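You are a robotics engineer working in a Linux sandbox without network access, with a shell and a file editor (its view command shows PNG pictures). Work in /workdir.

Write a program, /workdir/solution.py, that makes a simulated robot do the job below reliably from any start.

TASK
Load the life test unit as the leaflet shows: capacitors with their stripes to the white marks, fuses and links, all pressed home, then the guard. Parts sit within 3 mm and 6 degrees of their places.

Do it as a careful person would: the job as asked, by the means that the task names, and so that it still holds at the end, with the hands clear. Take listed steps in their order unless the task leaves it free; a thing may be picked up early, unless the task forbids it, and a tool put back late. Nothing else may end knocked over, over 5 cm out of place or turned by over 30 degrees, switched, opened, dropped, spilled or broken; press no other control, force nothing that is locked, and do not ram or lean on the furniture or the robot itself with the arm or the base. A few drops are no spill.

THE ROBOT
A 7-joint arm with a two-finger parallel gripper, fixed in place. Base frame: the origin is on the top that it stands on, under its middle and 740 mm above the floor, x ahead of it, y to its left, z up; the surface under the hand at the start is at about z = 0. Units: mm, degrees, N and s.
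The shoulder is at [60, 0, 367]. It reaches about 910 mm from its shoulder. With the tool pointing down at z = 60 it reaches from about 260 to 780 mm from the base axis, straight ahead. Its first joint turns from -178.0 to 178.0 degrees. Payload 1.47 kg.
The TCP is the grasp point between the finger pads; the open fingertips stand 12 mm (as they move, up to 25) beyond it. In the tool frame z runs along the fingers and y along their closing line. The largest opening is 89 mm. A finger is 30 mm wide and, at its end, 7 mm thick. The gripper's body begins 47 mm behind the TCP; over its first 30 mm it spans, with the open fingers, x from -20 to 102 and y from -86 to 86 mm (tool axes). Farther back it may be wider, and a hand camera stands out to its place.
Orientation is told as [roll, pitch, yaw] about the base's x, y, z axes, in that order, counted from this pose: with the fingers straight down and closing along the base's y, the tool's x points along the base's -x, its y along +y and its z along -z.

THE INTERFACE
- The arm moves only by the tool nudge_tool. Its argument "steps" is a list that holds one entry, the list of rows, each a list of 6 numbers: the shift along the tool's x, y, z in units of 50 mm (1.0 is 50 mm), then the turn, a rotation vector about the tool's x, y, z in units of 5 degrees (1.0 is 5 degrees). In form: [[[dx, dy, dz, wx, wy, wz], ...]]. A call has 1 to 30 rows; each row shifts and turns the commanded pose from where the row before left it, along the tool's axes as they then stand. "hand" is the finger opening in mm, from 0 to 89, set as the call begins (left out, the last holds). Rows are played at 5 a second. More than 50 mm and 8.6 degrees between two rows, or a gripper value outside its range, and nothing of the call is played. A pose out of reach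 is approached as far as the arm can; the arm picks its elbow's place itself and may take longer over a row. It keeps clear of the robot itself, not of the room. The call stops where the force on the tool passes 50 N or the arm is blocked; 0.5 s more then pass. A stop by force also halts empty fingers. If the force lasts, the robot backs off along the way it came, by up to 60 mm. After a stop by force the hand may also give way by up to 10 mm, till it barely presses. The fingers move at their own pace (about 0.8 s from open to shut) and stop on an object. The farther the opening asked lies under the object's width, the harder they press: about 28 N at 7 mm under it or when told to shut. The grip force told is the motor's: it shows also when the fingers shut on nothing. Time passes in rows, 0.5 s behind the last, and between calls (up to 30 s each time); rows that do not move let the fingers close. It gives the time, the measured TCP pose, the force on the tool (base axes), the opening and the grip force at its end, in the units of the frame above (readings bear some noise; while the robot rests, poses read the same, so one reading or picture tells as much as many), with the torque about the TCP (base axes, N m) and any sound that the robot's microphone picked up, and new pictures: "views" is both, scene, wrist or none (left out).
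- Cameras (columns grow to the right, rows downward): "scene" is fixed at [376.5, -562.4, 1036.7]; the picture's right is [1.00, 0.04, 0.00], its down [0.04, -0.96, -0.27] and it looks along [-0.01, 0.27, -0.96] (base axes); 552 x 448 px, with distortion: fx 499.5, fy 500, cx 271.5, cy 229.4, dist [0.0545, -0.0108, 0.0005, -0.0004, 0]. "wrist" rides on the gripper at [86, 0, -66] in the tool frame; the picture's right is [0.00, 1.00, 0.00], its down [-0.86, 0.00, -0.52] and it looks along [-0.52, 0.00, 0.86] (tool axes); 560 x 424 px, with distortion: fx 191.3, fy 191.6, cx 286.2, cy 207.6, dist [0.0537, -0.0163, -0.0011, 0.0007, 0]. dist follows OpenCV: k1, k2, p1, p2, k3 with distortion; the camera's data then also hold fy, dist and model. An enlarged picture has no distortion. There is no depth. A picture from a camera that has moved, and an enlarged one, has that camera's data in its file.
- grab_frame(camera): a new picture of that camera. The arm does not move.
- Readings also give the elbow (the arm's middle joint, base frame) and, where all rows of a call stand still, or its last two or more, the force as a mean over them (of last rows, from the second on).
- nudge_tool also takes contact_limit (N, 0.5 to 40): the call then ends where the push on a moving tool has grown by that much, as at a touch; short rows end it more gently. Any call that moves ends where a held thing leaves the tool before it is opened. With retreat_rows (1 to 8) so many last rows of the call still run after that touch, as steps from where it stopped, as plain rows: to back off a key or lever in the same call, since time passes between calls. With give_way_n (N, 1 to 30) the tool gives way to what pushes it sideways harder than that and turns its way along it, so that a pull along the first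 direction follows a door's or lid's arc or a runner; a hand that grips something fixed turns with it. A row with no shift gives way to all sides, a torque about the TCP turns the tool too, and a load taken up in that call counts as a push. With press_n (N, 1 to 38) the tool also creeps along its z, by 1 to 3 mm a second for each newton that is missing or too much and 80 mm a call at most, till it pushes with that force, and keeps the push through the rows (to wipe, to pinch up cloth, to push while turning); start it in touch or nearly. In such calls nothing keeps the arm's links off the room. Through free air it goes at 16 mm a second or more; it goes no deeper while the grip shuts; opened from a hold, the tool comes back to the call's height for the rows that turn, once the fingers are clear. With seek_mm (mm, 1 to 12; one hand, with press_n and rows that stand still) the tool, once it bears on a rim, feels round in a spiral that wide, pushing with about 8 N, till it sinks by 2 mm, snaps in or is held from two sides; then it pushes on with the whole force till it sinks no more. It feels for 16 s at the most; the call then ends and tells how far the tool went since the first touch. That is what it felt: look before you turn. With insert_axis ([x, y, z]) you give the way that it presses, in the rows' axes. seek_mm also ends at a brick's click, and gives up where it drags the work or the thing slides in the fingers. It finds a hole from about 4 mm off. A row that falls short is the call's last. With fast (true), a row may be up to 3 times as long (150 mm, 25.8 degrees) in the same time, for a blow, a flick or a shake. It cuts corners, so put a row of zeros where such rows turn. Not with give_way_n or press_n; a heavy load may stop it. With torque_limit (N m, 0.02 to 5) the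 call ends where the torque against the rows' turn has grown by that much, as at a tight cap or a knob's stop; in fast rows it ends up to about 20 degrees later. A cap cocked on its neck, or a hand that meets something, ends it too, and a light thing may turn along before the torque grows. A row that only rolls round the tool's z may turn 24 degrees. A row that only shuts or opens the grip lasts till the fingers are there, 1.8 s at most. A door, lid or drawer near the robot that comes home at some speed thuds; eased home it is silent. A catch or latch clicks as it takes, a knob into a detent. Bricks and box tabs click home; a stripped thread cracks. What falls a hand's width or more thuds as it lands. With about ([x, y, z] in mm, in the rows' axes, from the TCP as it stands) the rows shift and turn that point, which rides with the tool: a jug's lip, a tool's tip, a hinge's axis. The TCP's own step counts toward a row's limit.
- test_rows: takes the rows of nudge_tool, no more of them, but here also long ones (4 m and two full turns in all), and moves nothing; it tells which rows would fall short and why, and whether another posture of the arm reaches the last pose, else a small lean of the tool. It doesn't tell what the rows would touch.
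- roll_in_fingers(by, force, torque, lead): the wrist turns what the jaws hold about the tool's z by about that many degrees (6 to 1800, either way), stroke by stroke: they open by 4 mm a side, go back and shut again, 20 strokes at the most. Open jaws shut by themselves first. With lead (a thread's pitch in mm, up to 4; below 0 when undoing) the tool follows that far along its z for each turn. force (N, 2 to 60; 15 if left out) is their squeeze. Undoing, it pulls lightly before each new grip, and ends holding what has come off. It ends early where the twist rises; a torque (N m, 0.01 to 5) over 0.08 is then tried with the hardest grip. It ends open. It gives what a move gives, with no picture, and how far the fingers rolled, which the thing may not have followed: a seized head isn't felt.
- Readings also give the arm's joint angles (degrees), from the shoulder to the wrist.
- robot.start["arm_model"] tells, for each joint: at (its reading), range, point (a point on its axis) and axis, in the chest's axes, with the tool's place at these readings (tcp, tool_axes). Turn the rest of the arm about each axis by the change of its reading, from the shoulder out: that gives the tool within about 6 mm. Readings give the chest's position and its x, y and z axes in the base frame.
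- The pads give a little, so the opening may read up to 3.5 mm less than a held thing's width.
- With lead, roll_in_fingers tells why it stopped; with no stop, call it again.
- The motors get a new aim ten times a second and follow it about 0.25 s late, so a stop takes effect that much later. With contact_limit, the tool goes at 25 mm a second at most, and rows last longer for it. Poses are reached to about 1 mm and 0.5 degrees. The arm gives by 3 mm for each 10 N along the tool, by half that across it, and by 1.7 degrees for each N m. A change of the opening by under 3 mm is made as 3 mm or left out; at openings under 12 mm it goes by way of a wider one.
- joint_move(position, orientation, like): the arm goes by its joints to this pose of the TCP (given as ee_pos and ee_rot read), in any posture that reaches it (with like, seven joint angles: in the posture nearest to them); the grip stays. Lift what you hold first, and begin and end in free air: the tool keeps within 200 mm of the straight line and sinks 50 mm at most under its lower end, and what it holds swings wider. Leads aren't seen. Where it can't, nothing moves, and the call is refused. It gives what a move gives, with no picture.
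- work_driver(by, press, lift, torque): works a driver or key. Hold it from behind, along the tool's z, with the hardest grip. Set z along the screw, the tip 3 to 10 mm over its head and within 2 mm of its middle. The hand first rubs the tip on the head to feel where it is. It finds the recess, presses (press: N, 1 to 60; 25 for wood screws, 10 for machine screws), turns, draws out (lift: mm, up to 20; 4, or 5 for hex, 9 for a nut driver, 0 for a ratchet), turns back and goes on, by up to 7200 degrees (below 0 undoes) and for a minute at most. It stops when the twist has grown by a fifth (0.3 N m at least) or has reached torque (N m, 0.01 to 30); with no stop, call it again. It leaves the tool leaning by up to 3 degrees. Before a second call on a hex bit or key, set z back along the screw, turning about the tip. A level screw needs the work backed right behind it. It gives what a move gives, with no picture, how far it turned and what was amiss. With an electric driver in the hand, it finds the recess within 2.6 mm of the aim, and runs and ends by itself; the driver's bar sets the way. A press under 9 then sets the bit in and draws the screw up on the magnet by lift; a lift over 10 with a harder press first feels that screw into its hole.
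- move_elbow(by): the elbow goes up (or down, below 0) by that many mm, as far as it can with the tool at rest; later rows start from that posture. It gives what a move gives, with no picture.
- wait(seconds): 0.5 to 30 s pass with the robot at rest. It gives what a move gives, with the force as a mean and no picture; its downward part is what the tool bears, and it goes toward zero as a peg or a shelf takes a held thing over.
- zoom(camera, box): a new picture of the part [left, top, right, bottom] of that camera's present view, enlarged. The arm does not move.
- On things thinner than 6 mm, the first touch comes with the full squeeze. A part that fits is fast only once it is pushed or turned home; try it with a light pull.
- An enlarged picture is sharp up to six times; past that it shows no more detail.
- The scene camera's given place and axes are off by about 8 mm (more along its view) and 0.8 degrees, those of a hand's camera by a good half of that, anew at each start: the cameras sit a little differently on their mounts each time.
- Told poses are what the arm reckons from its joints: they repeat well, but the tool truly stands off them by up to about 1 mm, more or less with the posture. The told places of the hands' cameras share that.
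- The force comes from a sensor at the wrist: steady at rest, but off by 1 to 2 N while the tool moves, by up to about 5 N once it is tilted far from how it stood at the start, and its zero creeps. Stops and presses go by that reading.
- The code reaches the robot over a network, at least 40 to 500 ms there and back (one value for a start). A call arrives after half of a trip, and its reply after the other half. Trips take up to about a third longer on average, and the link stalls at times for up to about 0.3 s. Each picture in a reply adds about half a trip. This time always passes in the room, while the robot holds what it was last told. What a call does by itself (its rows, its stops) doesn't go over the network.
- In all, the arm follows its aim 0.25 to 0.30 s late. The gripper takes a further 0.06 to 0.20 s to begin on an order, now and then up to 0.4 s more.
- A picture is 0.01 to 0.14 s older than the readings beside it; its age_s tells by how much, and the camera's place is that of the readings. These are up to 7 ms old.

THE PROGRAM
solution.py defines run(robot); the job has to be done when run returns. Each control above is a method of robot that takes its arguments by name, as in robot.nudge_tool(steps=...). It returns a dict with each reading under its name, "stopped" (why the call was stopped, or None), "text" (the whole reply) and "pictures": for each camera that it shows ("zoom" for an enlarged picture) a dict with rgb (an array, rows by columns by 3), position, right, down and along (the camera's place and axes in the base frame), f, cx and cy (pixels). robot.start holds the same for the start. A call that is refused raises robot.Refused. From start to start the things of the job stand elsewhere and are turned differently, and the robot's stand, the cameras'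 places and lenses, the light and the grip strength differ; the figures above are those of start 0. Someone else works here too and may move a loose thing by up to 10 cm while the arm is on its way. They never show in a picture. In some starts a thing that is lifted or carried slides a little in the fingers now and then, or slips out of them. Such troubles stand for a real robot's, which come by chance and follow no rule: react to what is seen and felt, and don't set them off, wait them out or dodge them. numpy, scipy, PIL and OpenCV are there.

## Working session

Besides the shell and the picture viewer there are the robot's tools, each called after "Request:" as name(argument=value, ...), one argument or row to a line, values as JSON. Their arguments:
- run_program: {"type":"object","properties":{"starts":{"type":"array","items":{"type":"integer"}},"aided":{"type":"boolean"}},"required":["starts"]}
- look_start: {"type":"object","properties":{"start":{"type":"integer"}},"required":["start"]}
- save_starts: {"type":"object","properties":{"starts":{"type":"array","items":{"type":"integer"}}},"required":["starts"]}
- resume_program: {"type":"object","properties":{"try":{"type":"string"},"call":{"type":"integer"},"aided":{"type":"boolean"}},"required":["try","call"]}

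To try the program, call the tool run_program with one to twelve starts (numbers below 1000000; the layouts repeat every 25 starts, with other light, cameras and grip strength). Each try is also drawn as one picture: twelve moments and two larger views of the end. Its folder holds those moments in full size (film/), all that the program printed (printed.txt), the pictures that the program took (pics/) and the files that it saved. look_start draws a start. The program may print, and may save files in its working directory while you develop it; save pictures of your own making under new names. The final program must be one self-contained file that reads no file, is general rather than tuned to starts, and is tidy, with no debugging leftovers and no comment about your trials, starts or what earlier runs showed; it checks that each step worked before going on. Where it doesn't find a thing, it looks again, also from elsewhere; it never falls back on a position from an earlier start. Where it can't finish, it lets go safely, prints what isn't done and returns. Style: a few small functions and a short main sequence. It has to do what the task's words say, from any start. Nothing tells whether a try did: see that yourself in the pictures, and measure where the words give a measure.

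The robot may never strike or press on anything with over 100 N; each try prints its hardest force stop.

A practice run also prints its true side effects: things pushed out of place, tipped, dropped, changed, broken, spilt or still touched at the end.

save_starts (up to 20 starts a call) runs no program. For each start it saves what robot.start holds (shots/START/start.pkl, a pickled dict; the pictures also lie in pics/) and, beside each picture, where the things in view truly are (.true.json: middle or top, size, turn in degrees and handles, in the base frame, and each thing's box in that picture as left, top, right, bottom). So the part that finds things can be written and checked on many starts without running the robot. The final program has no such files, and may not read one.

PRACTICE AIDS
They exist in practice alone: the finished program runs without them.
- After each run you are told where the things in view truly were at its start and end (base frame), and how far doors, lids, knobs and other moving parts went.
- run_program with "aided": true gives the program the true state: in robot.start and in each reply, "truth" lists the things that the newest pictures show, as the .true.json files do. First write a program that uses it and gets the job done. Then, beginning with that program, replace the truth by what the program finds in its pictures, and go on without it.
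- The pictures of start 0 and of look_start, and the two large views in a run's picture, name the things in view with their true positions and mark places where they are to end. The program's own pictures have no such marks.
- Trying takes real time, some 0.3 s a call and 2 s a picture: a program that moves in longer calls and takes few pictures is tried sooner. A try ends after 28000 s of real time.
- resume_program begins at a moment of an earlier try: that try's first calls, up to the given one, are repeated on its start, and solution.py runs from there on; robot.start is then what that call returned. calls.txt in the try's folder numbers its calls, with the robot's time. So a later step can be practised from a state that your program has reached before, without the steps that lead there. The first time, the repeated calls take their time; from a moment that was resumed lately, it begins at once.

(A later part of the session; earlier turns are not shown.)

```bash
cd /workdir; ls; ls src dev; wc -l src/*.py; cat dev/mk.sh; cat src/a_geometry.py src/b_things.py
```

```text
dev
pics
runs
shots
solution.py
src
start0
dev:
a.png
b.png
ba.py
base.py
cols.pkl
e1.py
e2.py
e3.py
e4.py
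e5.py
e6.py
e7.py
fits.pkl
he3.npy
kits.pkl
lib.py
m0.png
m1.png
mk.sh
mont.py
note.py
ns.py
res.py
sheet.py
sim.out
sim.py
t.py
t2.py
t3.py
t4.py
t5.py
t6.py
tf.py
tp.py
ts.py
ut.py

src:
a_geometry.py
b_things.py
c_arm.py
d_camera.py
e_bench.py
f_fit.py
g_plan.py
h_bench.py
i_work.py
j_job.py
  126 src/a_geometry.py
   73 src/b_things.py
  240 src/c_arm.py
  144 src/d_camera.py
  214 src/e_bench.py
  239 src/f_fit.py
  122 src/g_plan.py
  160 src/h_bench.py
  249 src/i_work.py
  179 src/j_job.py
 1746 total
#!/bin/bash
cd /workdir; cat src/[a-y]_*.py "$@" > solution.py; date
"""Load the life test unit: capacitors, fuses, links, then the guard.

All lengths are in mm. Poses are 4 x 4 matrices; most helpers also take stacks of them.
"""
from collections import namedtuple
from contextlib import suppress
from copy import copy
from functools import cache

import cv2
import numpy as np
from scipy.optimize import least_squares
from scipy.spatial import ConvexHull
from scipy.spatial.transform import Rotation


class Setback(Exception):
    """A step did not work; the caller may look again and try anew."""


class Moved(Setback):
    """The part is not quite where it was measured."""


# ---------------------------------------------------------------- poses and solids

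DOWN = np.diag([-1.0, 1.0, -1.0])
UP = np.array([0.0, 0.0, 1.0])
RANDOM = np.random.default_rng(0)


def pose(R=np.eye(3), p=(0, 0, 0)):
    R, p = np.asarray(R, float), np.asarray(p, float)
    T = np.zeros(np.broadcast_shapes(R.shape[:-2], p.shape[:-1]) + (4, 4))
    T[..., :3, :3], T[..., :3, 3], T[..., 3, 3] = R, p, 1
    return T


def shift(x=0.0, y=0.0, z=0.0):
    return pose(p=np.stack(np.broadcast_arrays(x, y, z), -1))


def rotation(vector):
    vector = np.asarray(vector, float)
    return Rotation.from_rotvec(vector.reshape(-1, 3)).as_matrix().reshape(vector.shape + (3,))


def turn(axis, degrees):
    return pose(rotation(np.radians(degrees)[..., None] * np.eye(3)["xyz".index(axis)]))


def twist(v):
    """The pose for a shift (mm) and a rotation vector (degrees)."""
    return pose(rotation(np.radians(v[..., 3:])), v[..., :3])


def untwist(T):
    vector = Rotation.from_matrix(T[..., :3, :3].reshape(-1, 3, 3)).as_rotvec(degrees=True)
    return np.concatenate([T[..., :3, 3], vector.reshape(T.shape[:-2] + (3,))], -1)


def inverse(T):
    R = np.swapaxes(T[..., :3, :3], -1, -2)
    return pose(R, -(R @ T[..., :3, 3:])[..., 0])


def apply(T, points):
    """Carry n x 3 points by one pose, or by each of a stack of poses."""
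    return np.asarray(points, float) @ np.swapaxes(T[..., :3, :3], -1, -2) + T[..., None, :3, 3]


def flat(x, y, yaw, z=0.0):
    return shift(x, y, z) @ turn("z", yaw)


def heading(T):
    return np.degrees(np.arctan2(T[..., 1, 0], T[..., 0, 0]))


def norm(v):
    return np.sqrt((np.asarray(v, float) ** 2).sum(-1))


def apart(A, B):
    """Distance (mm) and angle (degrees) between two poses."""
    d = untwist(inverse(A) @ B)
    return norm(d[..., :3]), norm(d[..., 3:])


def grid(*axes):
    return np.stack(np.meshgrid(*axes, indexing="ij"), -1).reshape(-1, len(axes)).astype(float)


def circle(radius, z, degrees=np.arange(0, 360, 11.25)):
    a = np.radians(degrees)
    return np.c_[radius * np.sin(a), -radius * np.cos(a), z + 0 * a]


Solid = namedtuple("Solid", "pose half round")


def block(frame, x, y, length, width, low, high, round=False):
    """An upright box, or a cylinder, in the given frame."""
    return Solid(frame @ shift(x, y, (low + high) / 2), np.array([length, width, high - low]) / 2, round)


def distance(solid, points):
    q = (points - solid.pose[:3, 3]) @ solid.pose[:3, :3]
    if solid.round:
        q = np.stack([np.hypot(q[..., 0], q[..., 1]), q[..., 2]], -1)
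    q = np.abs(q) - solid.half[int(solid.round):]
    return norm(np.maximum(q, 0)) + np.minimum(q.max(-1), 0)


def clearance(centres, radii, solids, far=40.0):
    """The least gap between each set of spheres and the solids, counted up to `far`."""
    sets = centres.reshape((-1,) + centres.shape[-2:])
    gap = np.full(len(sets), far)
    middle = sets.mean(1)
    reach = (norm(sets - middle[:, None]) + radii).max(1)
    for solid in solids:
        near = np.flatnonzero(distance(solid, middle) - reach < gap)
        gap[near] = np.minimum(gap[near], (distance(solid, sets[near]) - radii).min(-1))
    return gap.reshape(centres.shape[:-2])


# ---------------------------------------------------------------- the things of the job

# A part's frame lies in the middle of its body: z up as fitted, x across, the stripe towards -y.
Kind = namedtuple("Kind", "colour family size pin_length bevel")
BLUE = Kind("blue", "capacitor", (30, 30, 40), 6, 1.3)
BROWN = Kind("brown", "capacitor", (25, 25, 32), 6, 1.3)
YELLOW = Kind("yellow", "fuse", (28.8, 8.8, 20.8), 11.2, 1.0)
RED = Kind("red", "fuse", (28.8, 8.8, 20.8), 11.2, 1.0)
ORANGE = Kind("orange", "fuse", (28.8, 8.8, 20.8), 11.2, 1.0)
LINK = Kind("white", "link", (30, 11.2, 22), 12, 2.0)
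GUARD = Kind("red", "guard", (50, 13, 23), 0, 1.3)
KINDS = [GUARD, BLUE, BROWN, YELLOW, RED, ORANGE, LINK]

# The sockets in the leaflet's order: kind, place on the unit, height of the seat above the table.
Socket = namedtuple("Socket", "kind x y z")
SOCKETS = [Socket(BLUE, -58, 56, 36), Socket(BROWN, 0, 56, 36), Socket(BLUE, 58, 56, 36),
           Socket(BROWN, -58, 6, 36), Socket(BLUE, 0, 6, 36), Socket(BROWN, 58, 6, 36),
           Socket(YELLOW, -58, -48, 42), Socket(RED, 0, -48, 42), Socket(ORANGE, 58, -48, 42),
           Socket(LINK, -29, -82, 42), Socket(LINK, 29, -82, 42)]
BOARD_TOP, PCB_TOP, COLLAR_TOP, RING_TOP, SLOT_TOP = 12.0, 36.0, 47.0, 20.0, 25.0
RINGS = [(-295, -30, 32), (-235, -30, 27), (-175, -30, 32), (-295, 60, 27), (-235, 60, 32), (-175, 60, 27)]
SLOTS = [(175, -25, 36, 13), (235, -25, 36, 13), (295, -25, 36, 13), (190, -80, 35, 16), (260, -80, 35, 16)]
GUARD_DROP, GUARD_Y = 60.5, 31
LEAFLET_SIZE, LEAFLET_LEAN = (420, 305), 30

ROOM = [block(np.eye(4), 0, 0, 4000, 4000, -200, 0)]
CLUTTER = [block(np.eye(4), 0, 0, 4000, 4000, -200, 62)]
STAND = [block(np.eye(4), 0, 45, 280, 352, 75, 100), block(np.eye(4), 0, 0, 214, 214, 0, 75, True),
         block(np.eye(4), 60, 0, 130, 130, 100, 420, True), block(np.eye(4), -80, 165, 110, 110, 100, 1500, True)]


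def name_of(kind):
    return f"{kind.colour} {kind.family}" if kind.family in ("capacitor", "fuse") else kind.family


def kit_solids(kit):
    return ([block(kit, 0, 0, 700, 320, 0, BOARD_TOP)]
            + [block(kit, x, y, d, d, 0, RING_TOP, True) for x, y, d in RINGS]
            + [block(kit, x, y, a, b, 0, SLOT_TOP) for x, y, a, b in SLOTS])


def unit_solids(unit):
    solids = [block(unit, 0, 0, 230, 200, 0, PCB_TOP)]
    for kind, x, y, z in SOCKETS:
        if kind.family == "capacitor":
            solids.append(block(unit, x, y, kind.size[0] + 8, kind.size[0] + 8, 0, COLLAR_TOP, True))
        else:
            solids.append(block(unit, x, y, 37, 18, 0, z))
    for sx, sy in grid([-1, 1], [-1, 1]):
        solids += [block(unit, 84 * sx, 31 + 56.5 * sy, 17, 6, 0, 47), block(unit, 98 * sx, 31 + 40 * sy, 6, 17, 0, 47)]
    return solids


def leaflet_solids(foot):
    """`foot` lies at the middle of the leaflet's lower edge, with y towards its back."""
    width, height = LEAFLET_SIZE
    return [block(foot @ turn("x", -LEAFLET_LEAN), 0, 60, width + 20, 126, -20, height + 8)]


def part_solids(kind, T):
    width, depth, height = kind.size
    if kind is GUARD:
        return [block(T, 0, 0, width, depth, -12, 12), block(T, 0, 0, 190, 108, -GUARD_DROP, -11)]
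    pins = (12, 12) if kind.family == "capacitor" else (24, 4)
    return [block(T, 0, 0, width, depth, -height / 2, height / 2, kind.family == "capacitor"),
            block(T, 0, 0, *pins, -height / 2 - kind.pin_length, -height / 2)]


def seat(unit, socket):
    """The pose of a part that is pressed home in this socket."""
    return unit @ shift(socket.x, socket.y, socket.z + socket.kind.size[2] / 2)
```

```bash
cd /workdir; cat src/c_arm.py src/d_camera.py
```

```text
# ---------------------------------------------------------------- the arm and its hand

def fingertip(opening):
    """How far the fingertips stand beyond the TCP; they swing on 55 mm links."""
    return np.sqrt(55.0 ** 2 - (opening / 2 - 9) ** 2) - 29.3


def finger_spheres(opening, shut_to=None):
    """Spheres (x, y, z, radius) that cover both fingers while they shut from one opening to another."""
    spheres = []
    for width in {opening, opening if shut_to is None else shut_to}:
        pad = [(x, y, z, 1.5) for x, y, z in grid(np.linspace(-14.5, 14.5, 7), [1.5, 5.5], [-1.5, -6])]
        back = [(x, 7, z, 7) for x, z in grid([-9, 0, 9], [-17, -26, -35, -46])]
        edge = [(x, y, z, 2) for x, y, z in grid([-14, 14], [2, 12], [-12, -19, -27, -37])]
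        link = [(0, 14 + 7.5 * i, -47 - 6.5 * i, 8) for i in range(5)]
        finger = np.array(pad + back + edge + link) + [0, width / 2, fingertip(width), 0]
        spheres += [finger, finger * [1, -1, 1, 1]]
    return np.concatenate(spheres)


PALM = np.array([(x * (14 + 0.12 * (-59 - z)), y, z, 13) for x, y, z in
                 grid([-1, 1], [-39, -20, 0, 20, 39], [-59, -78, -98, -120, -142])]
                + [(0, 0, -168, 48), (93, 0, -84, 21), (72, 0, -101, 9), (57, 0, -113, 9)])


def hand_spheres(opening, shut_to=None):
    return np.concatenate([finger_spheres(opening, shut_to), PALM])


def gap_of(spheres, T, solids):
    return clearance(apply(T, spheres[:, :3]), spheres[:, 3], solids)


class Arm:
    """Kinematics from robot.start['arm_model']; joint angles are in degrees."""

    def __init__(self, start):
        model = start["arm_model"]
        chest = pose(np.transpose(start["chest axes"]), start["chest position"])
        self.zero, self.limits = np.array(model["at"]), np.array(model["range"]).T
        self.points = apply(chest, model["point"])
        self.axes = np.array(model["axis"]) @ chest[:3, :3].T
        self.axes /= norm(self.axes)[:, None]
        self.tool = tool_pose(start)
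        shoulder, _, _, elbow, wrist, _, flange = self.points
        fore = self.axes[4] * np.sign(self.axes[4] @ (elbow - wrist))
        back = self.axes[6] * np.sign(self.axes[6] @ (flange - self.tool[:3, 3]))
        self.links = ([(2, shoulder + (elbow - shoulder) * s, 65) for s in (0.45, 0.7, 1)]
                      + [(3, (elbow + wrist + 240 * fore) / 2, 62)]
                      + [(4, wrist + s * fore, 50) for s in (240, 180, 120, 60)] + [(4, wrist, 52)]
                      + [(5, flange + s * back, 47) for s in (50, 90, 125)])
        self.radii = np.array([link[2] for link in self.links], float)

    def chain(self, q):
        """The motion of each link since the start, for a stack of postures."""
        R = rotation(np.radians(q - self.zero)[..., None] * self.axes)
        steps = pose(R, self.points - (R @ self.points[..., None])[..., 0])
        for i in range(1, 7):
            steps[:, i] = steps[:, i - 1] @ steps[:, i]
        return steps

    def forward(self, q):
        return self.chain(q)[:, 6] @ self.tool

    def solve(self, targets, q, rounds=45):
        """Damped least squares from the postures q; also tells which of them arrived."""
        q = np.array(q, float)
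        low, high = self.limits[0] + 5, self.limits[1] - 5
        low[3] = 24
        for step in range(rounds + 1):
            chain = self.chain(q)
            T = chain[:, 6] @ self.tool
            spin = untwist(targets @ inverse(T))[:, 3:]
            error = np.concatenate([targets[..., :3, 3] - T[:, :3, 3], 4 * spin], 1)
            if step == rounds or norm(error).max() < 0.1:
                break
            axes = (chain[..., :3, :3] @ self.axes[..., None])[..., 0]
            points = (chain[..., :3, :3] @ self.points[..., None])[..., 0] + chain[..., :3, 3]
            J = np.concatenate([np.radians(np.cross(axes, T[:, None, :3, 3] - points)), 4 * axes], 2)
            J[((q <= low) & ((J @ error[..., None])[..., 0] < 0)) | ((q >= high) & ((J @ error[..., None])[..., 0] > 0))] = 0
            change = (J @ np.linalg.solve(np.swapaxes(J, 1, 2) @ J + 0.05 * np.eye(6), error[..., None]))[..., 0]
            q += change / np.maximum(1, np.abs(change).max(1, keepdims=True) / 25)
            if step < rounds // 2 and rounds > 20:
                q[:, ::2] = (q[:, ::2] + 180) % 360 - 180
                q[:, 1::2] = np.clip(q[:, 1::2], low[1::2], high[1::2])
            else:
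                q = np.clip(q, low, high)
        return q, norm(error) < 1.0

    def room(self, q, solids):
        """The least gap between the arm's links and the solids, its stand or its own hand."""
        chain = self.chain(q)
        centres = np.stack([apply(chain[:, i], [c])[:, 0] for i, c, _ in self.links], 1)
        palm = apply(chain[:, 6] @ self.tool, [(0, 0, -100), (93, 0, -84), (0, 0, -10), (0, 0, -230)])
        own = norm(palm[:, :, None] - centres[:, None, :4]) - self.radii[:4] - np.array([60, 25, 50, 50])[:, None]
        camera = norm(palm[:, 1:2] - centres[:, 4:9]) - self.radii[4:9] - 22
        return np.min([clearance(centres[:, 1:], self.radii[1:], solids + STAND), own.min((1, 2)), camera.min(1)], 0)

    def postures(self, targets, solids, near):
        """For each target the handiest clear posture, and its cost (infinite where there is none)."""
        seeds = np.array([(-0.7 * a, 25, a, 105, b, c, 0) for a, b, c in
                          [(0, 0, 50), (0, 80, 70), (0, -80, 70), (0, 0, -30), (0, 0, 130),
                           (60, -40, 70), (-60, 40, 70), (0, 170, 40)]], float)
        wrist = apply(targets, [(0, 0, -250)])[:, 0] - self.points[0]
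        q = np.tile(np.vstack([seeds, near]), (len(targets), 1, 1))
        q[:, :-1, 0] += np.degrees(np.arctan2(wrist[:, 1], wrist[:, 0]))[:, None]
        q, each = q.reshape(-1, 7), np.repeat(targets, q.shape[1], 0)
        q[:, 6] = (q[:, 6] + heading(inverse(self.forward(q)) @ each) + 180) % 360 - 180
        q, arrived = self.solve(each, q)
        room = self.room(q, solids)
        margin = np.minimum(q - self.limits[0], self.limits[1] - q)
        cost = (np.abs(q - near).max(1) / 150 + np.abs(q[:, 2]) / 90 + (np.maximum(25 - margin, 0) / 12).sum(1)
                + (40 - room) / 15 + np.maximum(50 - q[:, 3], 0) / 15 + np.maximum(np.abs(q[:, 4]) - 120, 0) / 60)
        cost = np.where(arrived & (room > 6), cost, np.inf).reshape(len(targets), -1)
        best = cost.argmin(1)
        return q.reshape(len(targets), -1, 7)[np.arange(len(targets)), best], cost.min(1)

    def route(self, start, goal, spheres, solids):
        """Postures to pass so that straight runs of the joints keep clear; the goal comes last."""
        def gaps(q):
            return np.minimum(self.room(q, solids), gap_of(spheres, self.forward(q), solids + STAND))

        def clear(a, b):
            steps = np.linspace(0, 1, int(np.abs(b - a).max() / 2.5) + 3)[:, None]
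            q = a + (b - a) * steps
            ends = norm(self.forward(q)[:, None, :3, 3] - places)
            return (gaps(q) > np.minimum(22, (slack + 0.2 * ends).min(1))).all()

        places = self.forward(np.array([start, goal]))[:, :3, 3]
        slack = np.minimum(gaps(np.array([start, goal])), 22) - 4
        if slack[1] < -5:
            raise Setback("the goal of the move is not in free air")
        if clear(start, goal):
            return [goal]
        ends = np.array([start, goal])
        lifted = [self.solve(shift(z=rise) @ self.forward(ends), ends, 20)[0] for rise in (60, 140, 240)]
        firsts, lasts = [start] + [q[0] for q in lifted], [goal] + [q[1] for q in lifted]
        pairs = sorted(((i, j) for i in range(4) for j in range(4)), key=sum)[1:]
        for i, j in pairs:
            if clear(firsts[i], lasts[j]) and clear(start, firsts[i]) and clear(lasts[j], goal):
                return [firsts[i]][:i] + [lasts[j]][:j] + [goal]
        vias = (start + goal) / 2 + RANDOM.normal(size=(300, 7)) * [30, 25, 30, 25, 50, 35, 20] + [0, -20, 0, -10, 0, 0, 0]
        vias = np.clip(vias, self.limits[0] + 25, self.limits[1] - 25)
        for via in vias[gaps(vias) > 39][:25]:
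            ups = [next((i for i in range(4) if clear(q[i], via) and clear(q[0], q[i])), None) for q in (firsts, lasts)]
            if None not in ups:
                return [firsts[ups[0]]][:ups[0]] + [via] + [lasts[ups[1]]][:ups[1]] + [goal]
        raise Setback("no clear way for the arm")


def tool_pose(reading):
    return pose(Rotation.from_euler("xyz", reading["ee_rot"], degrees=True).as_matrix() @ DOWN, reading["ee_pos"])


class Hand:
    """The robot's controls, in terms of poses."""

    def __init__(self, robot):
        self.robot, self.reading, self.arm = robot, robot.start, Arm(robot.start)
        self.aim, self.load = self.pose, np.zeros((0, 4))

    def call(self, control, **arguments):
        try:
            reply = getattr(self.robot, control)(**arguments)
        except self.robot.Refused as refusal:
            raise Setback(f"{control} was refused: {refusal}") from None
        if "ee_pos" in reply:
            self.reading = reply
        return reply

    @property
    def pose(self):
        return tool_pose(self.reading)

    @property
    def joints(self):
        return np.array(self.reading["joint angles"])

    @property
    def width(self):
        return self.reading["width"]

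    def rest(self):
        return np.array(self.call("wait", seconds=0.5)["ft_force"])

    def grip(self, opening):
        self.call("nudge_tool", steps=[[[0] * 6]], hand=float(opening))

    def line(self, target, pace=20.0, **options):
        """Go straight to the target by `pace` mm a row; tells why it stopped, if it did."""
        way = untwist(inverse(self.aim) @ target)
        count = int(max(norm(way[:3]) / pace, norm(way[3:]) / 5)) + 1
        shifts = way[:3] / count @ rotation(np.radians(way[3:]) * np.arange(count)[:, None] / count)
        rows = np.c_[shifts / 50, np.tile(way[3:] / count / 5, (count, 1))].tolist()
        for first in range(0, count, 30):
            stopped = self.call("nudge_tool", steps=[rows[first:first + 30]], **options)["stopped"]
            if stopped:
                self.aim = self.pose
                return stopped
        self.aim = target
        return None

    def travel(self, target, solids, posture=None):
        """Go by the joints to a pose in free air, round whatever is in the way."""
        if posture is None:
            (posture,), (cost,) = self.arm.postures(target[None], solids, self.joints)
            if not np.isfinite(cost):
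                raise Setback("the pose is out of reach")
        spheres = np.concatenate([hand_spheres(self.width), self.load])
        for via in self.arm.route(self.joints, posture, spheres, solids):
            for q in self.legs(self.joints, via):
                self.swing(q, target if np.array_equal(q, posture) else None)

    def swing(self, q, target=None, splits=3):
        """One joint_move; where it is refused, the same way is tried in halves."""
        T = self.arm.forward(q[None])[0] if target is None else target
        angles = Rotation.from_matrix(T[:3, :3] @ DOWN).as_euler("xyz", degrees=True)
        try:
            reply = self.call("joint_move", position=T[:3, 3].tolist(), orientation=angles.tolist(), like=q.tolist())
        except Setback as setback:
            note("refused", setback, self.joints.round(), q.round(), self.pose, T)
            if not splits:
                raise
            self.swing((self.joints + q) / 2, None, splits - 1)
            return self.swing(q, target, splits - 1)
        self.aim = self.pose if reply["stopped"] else T
        if reply["stopped"]:
            raise Setback(f"the arm was stopped on its way: {reply['stopped']}")
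        if np.abs(self.joints - q).max() > 8: note("posture differs", self.joints.round(), q.round())

    def legs(self, a, b):
        """Split a run of the joints till each piece is nearly straight, as joint_move wants it."""
        steps = np.linspace(0, 1, 11)[:, None]
        way = self.arm.forward(a + (b - a) * steps)[:, :3, 3]
        bulge = norm(way - (way[0] + (way[-1] - way[0]) * steps)).max()
        if bulge < 130 and way[:, 2].min() > min(way[0, 2], way[-1, 2]) - 30:
            return [b]
        return self.legs(a, (a + b) / 2) + self.legs((a + b) / 2, b)


# ---------------------------------------------------------------- cameras

class View:
    """A picture with its camera; `mount` corrects the told place and `gains` the colour cast."""

    def __init__(self, picture, mount=np.eye(4), gains=1.0):
        axes = np.c_[picture["right"], picture["down"], picture["along"]]
        self.told = pose(Rotation.from_matrix(axes).as_matrix(), picture["position"])
        self.pose = self.told @ mount
        self.rgb = (picture["rgb"] * np.float32(gains)).astype(np.float32)
        self.f, self.centre = picture["f"], np.array([picture["cx"], picture["cy"]])
        self.bend = picture.get("dist", (0.0, 0.0))[:2]
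        self.size = np.array(self.rgb.shape[1::-1])

    def depth(self, points):
        return (points - self.pose[:3, 3]) @ self.pose[:3, 2]

    def project(self, points):
        q = (np.asarray(points, float) - self.pose[:3, 3]) @ self.pose[:3, :3]
        u = q[..., :2] / np.maximum(q[..., 2:], 1.0)
        r2 = np.minimum((u * u).sum(-1, keepdims=True), 3.0)
        return u * (1 + self.bend[0] * r2 + self.bend[1] * r2 * r2) * self.f + self.centre

    def at_height(self, pixel, z):
        ray = self.pose[:3, :3] @ np.append((pixel - self.centre) / self.f, 1)
        return self.pose[:3, 3] + ray * (z - self.pose[2, 3]) / ray[2]

    def shows(self, pixels, border=0):
        return ((pixels >= border) & (pixels <= self.size - 1 - border)).all(-1)

    def plan(self, frame, half, scale, image=None):
        """The picture laid out flat on the frame's x-y plane, with columns along x and rows along y."""
        x, y = (np.arange(-round(h * scale), round(h * scale) + 1) / scale for h in half)
        points = frame[:3, 3] + x[None, :, None] * frame[:3, 0] + y[:, None, None] * frame[:3, 1]
        return sample(self.rgb if image is None else image, self.project(points))


def sample(image, pixels):
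    """The image's values at these pixels; zero outside it."""
    count = pixels.size // 2
    places = np.zeros((count // 1000 + 1, 1000, 2), np.float32)
    places.reshape(-1, 2)[:count] = np.clip(pixels.reshape(-1, 2), -9, 9999)
    values = cv2.remap(image, places, None, cv2.INTER_LINEAR)
    return values.reshape((-1,) + image.shape[2:])[:count].reshape(pixels.shape[:-1] + image.shape[2:])


def blur(image, sigma):
    return cv2.GaussianBlur(np.asarray(image, np.float32), (0, 0), float(sigma))


def ramp(values, zero, one):
    return np.clip((values - zero) / (one - zero), 0, 1).astype(np.float32)


def tints(rgb):
    """Redness and blueness against green, free of the brightness, and the brightness itself."""
    logs = np.log(rgb + 8)
    return logs[..., 0] - logs[..., 1], logs[..., 2] - logs[..., 1], rgb.max(-1)


def shade(rgb, name):
    """How much each pixel, from 0 to 1, has the colour of this material."""
    red, blue, light = tints(rgb)
    rules = {"pcb": lambda: ramp(red, -0.15, -0.35) * ramp(blue, 0.0, -0.12),
             "wood": lambda: ramp(red - blue, 0.2, 0.35) * ramp(red, 0.45, 0.3) * ramp(blue, -0.9, -0.7) * ramp(red, -0.1, 0),
             "table": lambda: ramp(blue - red, 0.25, 0.5) * ramp(blue, 0.05, 0.2),
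             "white": lambda: ramp(np.abs(red - blue), 0.3, 0.15) * ramp(np.abs(red), 0.25, 0.12) * ramp(light, 70, 110),
             "metal": lambda: ramp(np.abs(red - blue), 0.3, 0.12) * ramp(np.abs(red), 0.25, 0.12),
             "gold": lambda: ramp(blue, -0.35, -0.5) * ramp(red, 0.45, 0.33),
             "blue": lambda: (ramp(blue - red, 0, 0.3) * ramp(blue, 0, 0.12) + ramp(blue - red, 0.7, 1.2)) / 2,
             "brown": lambda: ramp(red, 0.19, 0.27) * ramp(red, 0.75, 0.6) * ramp(blue, -0.6, -0.45) * ramp(light, 220, 170),
             "yellow": lambda: ramp(blue, -0.36, -0.55) * ramp(red, 0.38, 0.28),
             "orange": lambda: ramp(red, 0.24, 0.36) * ramp(red, 0.9, 0.75) * ramp(light / 500 - blue, 0.62, 0.76),
             "red": lambda: ramp(red, 0.25, 0.6) * ramp(blue + 0.45 * red, -0.05, 0.1)}
    return rules[name]() * ramp(light, 15, 30)


class Eye:
    """Takes pictures and knows where the hand must stand for them."""

    def __init__(self, hand):
        self.hand, self.mount, self.gains = hand, np.eye(4), 1.0
        self.lens = View(hand.robot.start["pictures"]["wrist"])
        self.on_tool = inverse(hand.pose) @ self.lens.told

    def scene(self):
        return View(self.hand.call("grab_frame", camera="scene")["pictures"]["scene"])

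    def snap(self, point, span):
        """An enlarged wrist picture that shows about `span` mm round the point."""
        self.lens.pose = self.hand.pose @ self.on_tool @ self.mount
        height = np.clip(span * self.lens.f / max(self.lens.depth(point), 30), self.lens.size[1] / 6, self.lens.size[1] / 1.25)
        half = self.lens.size / self.lens.size[1] * height / 2
        middle = np.clip(self.lens.project(point), half, self.lens.size - half)
        box = np.r_[middle - half, middle + half].tolist()
        return View(self.hand.call("zoom", camera="wrist", box=box)["pictures"]["zoom"], self.mount, self.gains)

    def tool_at(self, view):
        """The tool's pose when the picture was taken."""
        return view.told @ inverse(self.on_tool)

    def stations(self, point, sights, ranges, lifts=(8, 20)):
        """Tool poses that show the point along each line of sight, clear above the fingers, at any roll."""
        poses = []
        for sight in sights:
            side = np.cross(sight, [1, 0.01, 0])
            frame = pose(np.c_[side / norm(side), np.cross(sight, side) / norm(side), sight], point)
            for roll, far, lift in grid(np.arange(0, 360, 30), ranges, lifts):
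                poses.append(frame @ shift(z=-far) @ turn("z", roll) @ turn("x", -lift) @ inverse(self.on_tool))
        return np.array(poses)

    def look(self, point, span, sights, ranges, solids, wish=None):
        """Picture the point from the handiest station that is clear and has a free line of sight."""
        hand, poses = self.hand, self.stations(point, sights, ranges)
        lenses = (poses @ self.on_tool)[:, :3, 3]
        lines = point + (lenses - point)[:, None] * np.linspace(0.2, 1, 17)[:, None]
        spheres = np.concatenate([hand_spheres(hand.width), hand.load])
        free = (gap_of(spheres, poses, solids + STAND + CLUTTER) > 24) & (clearance(lines, np.zeros(17), solids + STAND) > 8)
        poses = poses[free]
        effort = apart(hand.pose, poses)[1] / 200 + (1 + poses[:, 2, 2]) * 2 + (0 if wish is None else wish(poses))
        order = np.argsort(effort)
        for batch in np.array_split(order, len(order) // 60 + 1):
            if not len(batch):
                break
            postures, costs = hand.arm.postures(poses[batch], solids, hand.joints)
            for i in np.argsort(costs + effort[batch])[:min(3, np.isfinite(costs).sum())]:
                try:
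                    hand.travel(poses[batch[i]], solids + CLUTTER, postures[i])
                except Setback:
                    continue
                hand.rest()
                return self.snap(point, span)
        raise Setback("no place to look from")


def sight(lean, bearing):
    """A line of sight that looks down, `lean` degrees off the vertical, towards the bearing."""
    return (turn("z", bearing) @ turn("y", -lean))[:3, :3] @ -UP


def sights_round(*leans, step=45):
    return [sight(lean, bearing) for lean in leans for bearing in (range(0, 360, step) if lean else [0])]
```

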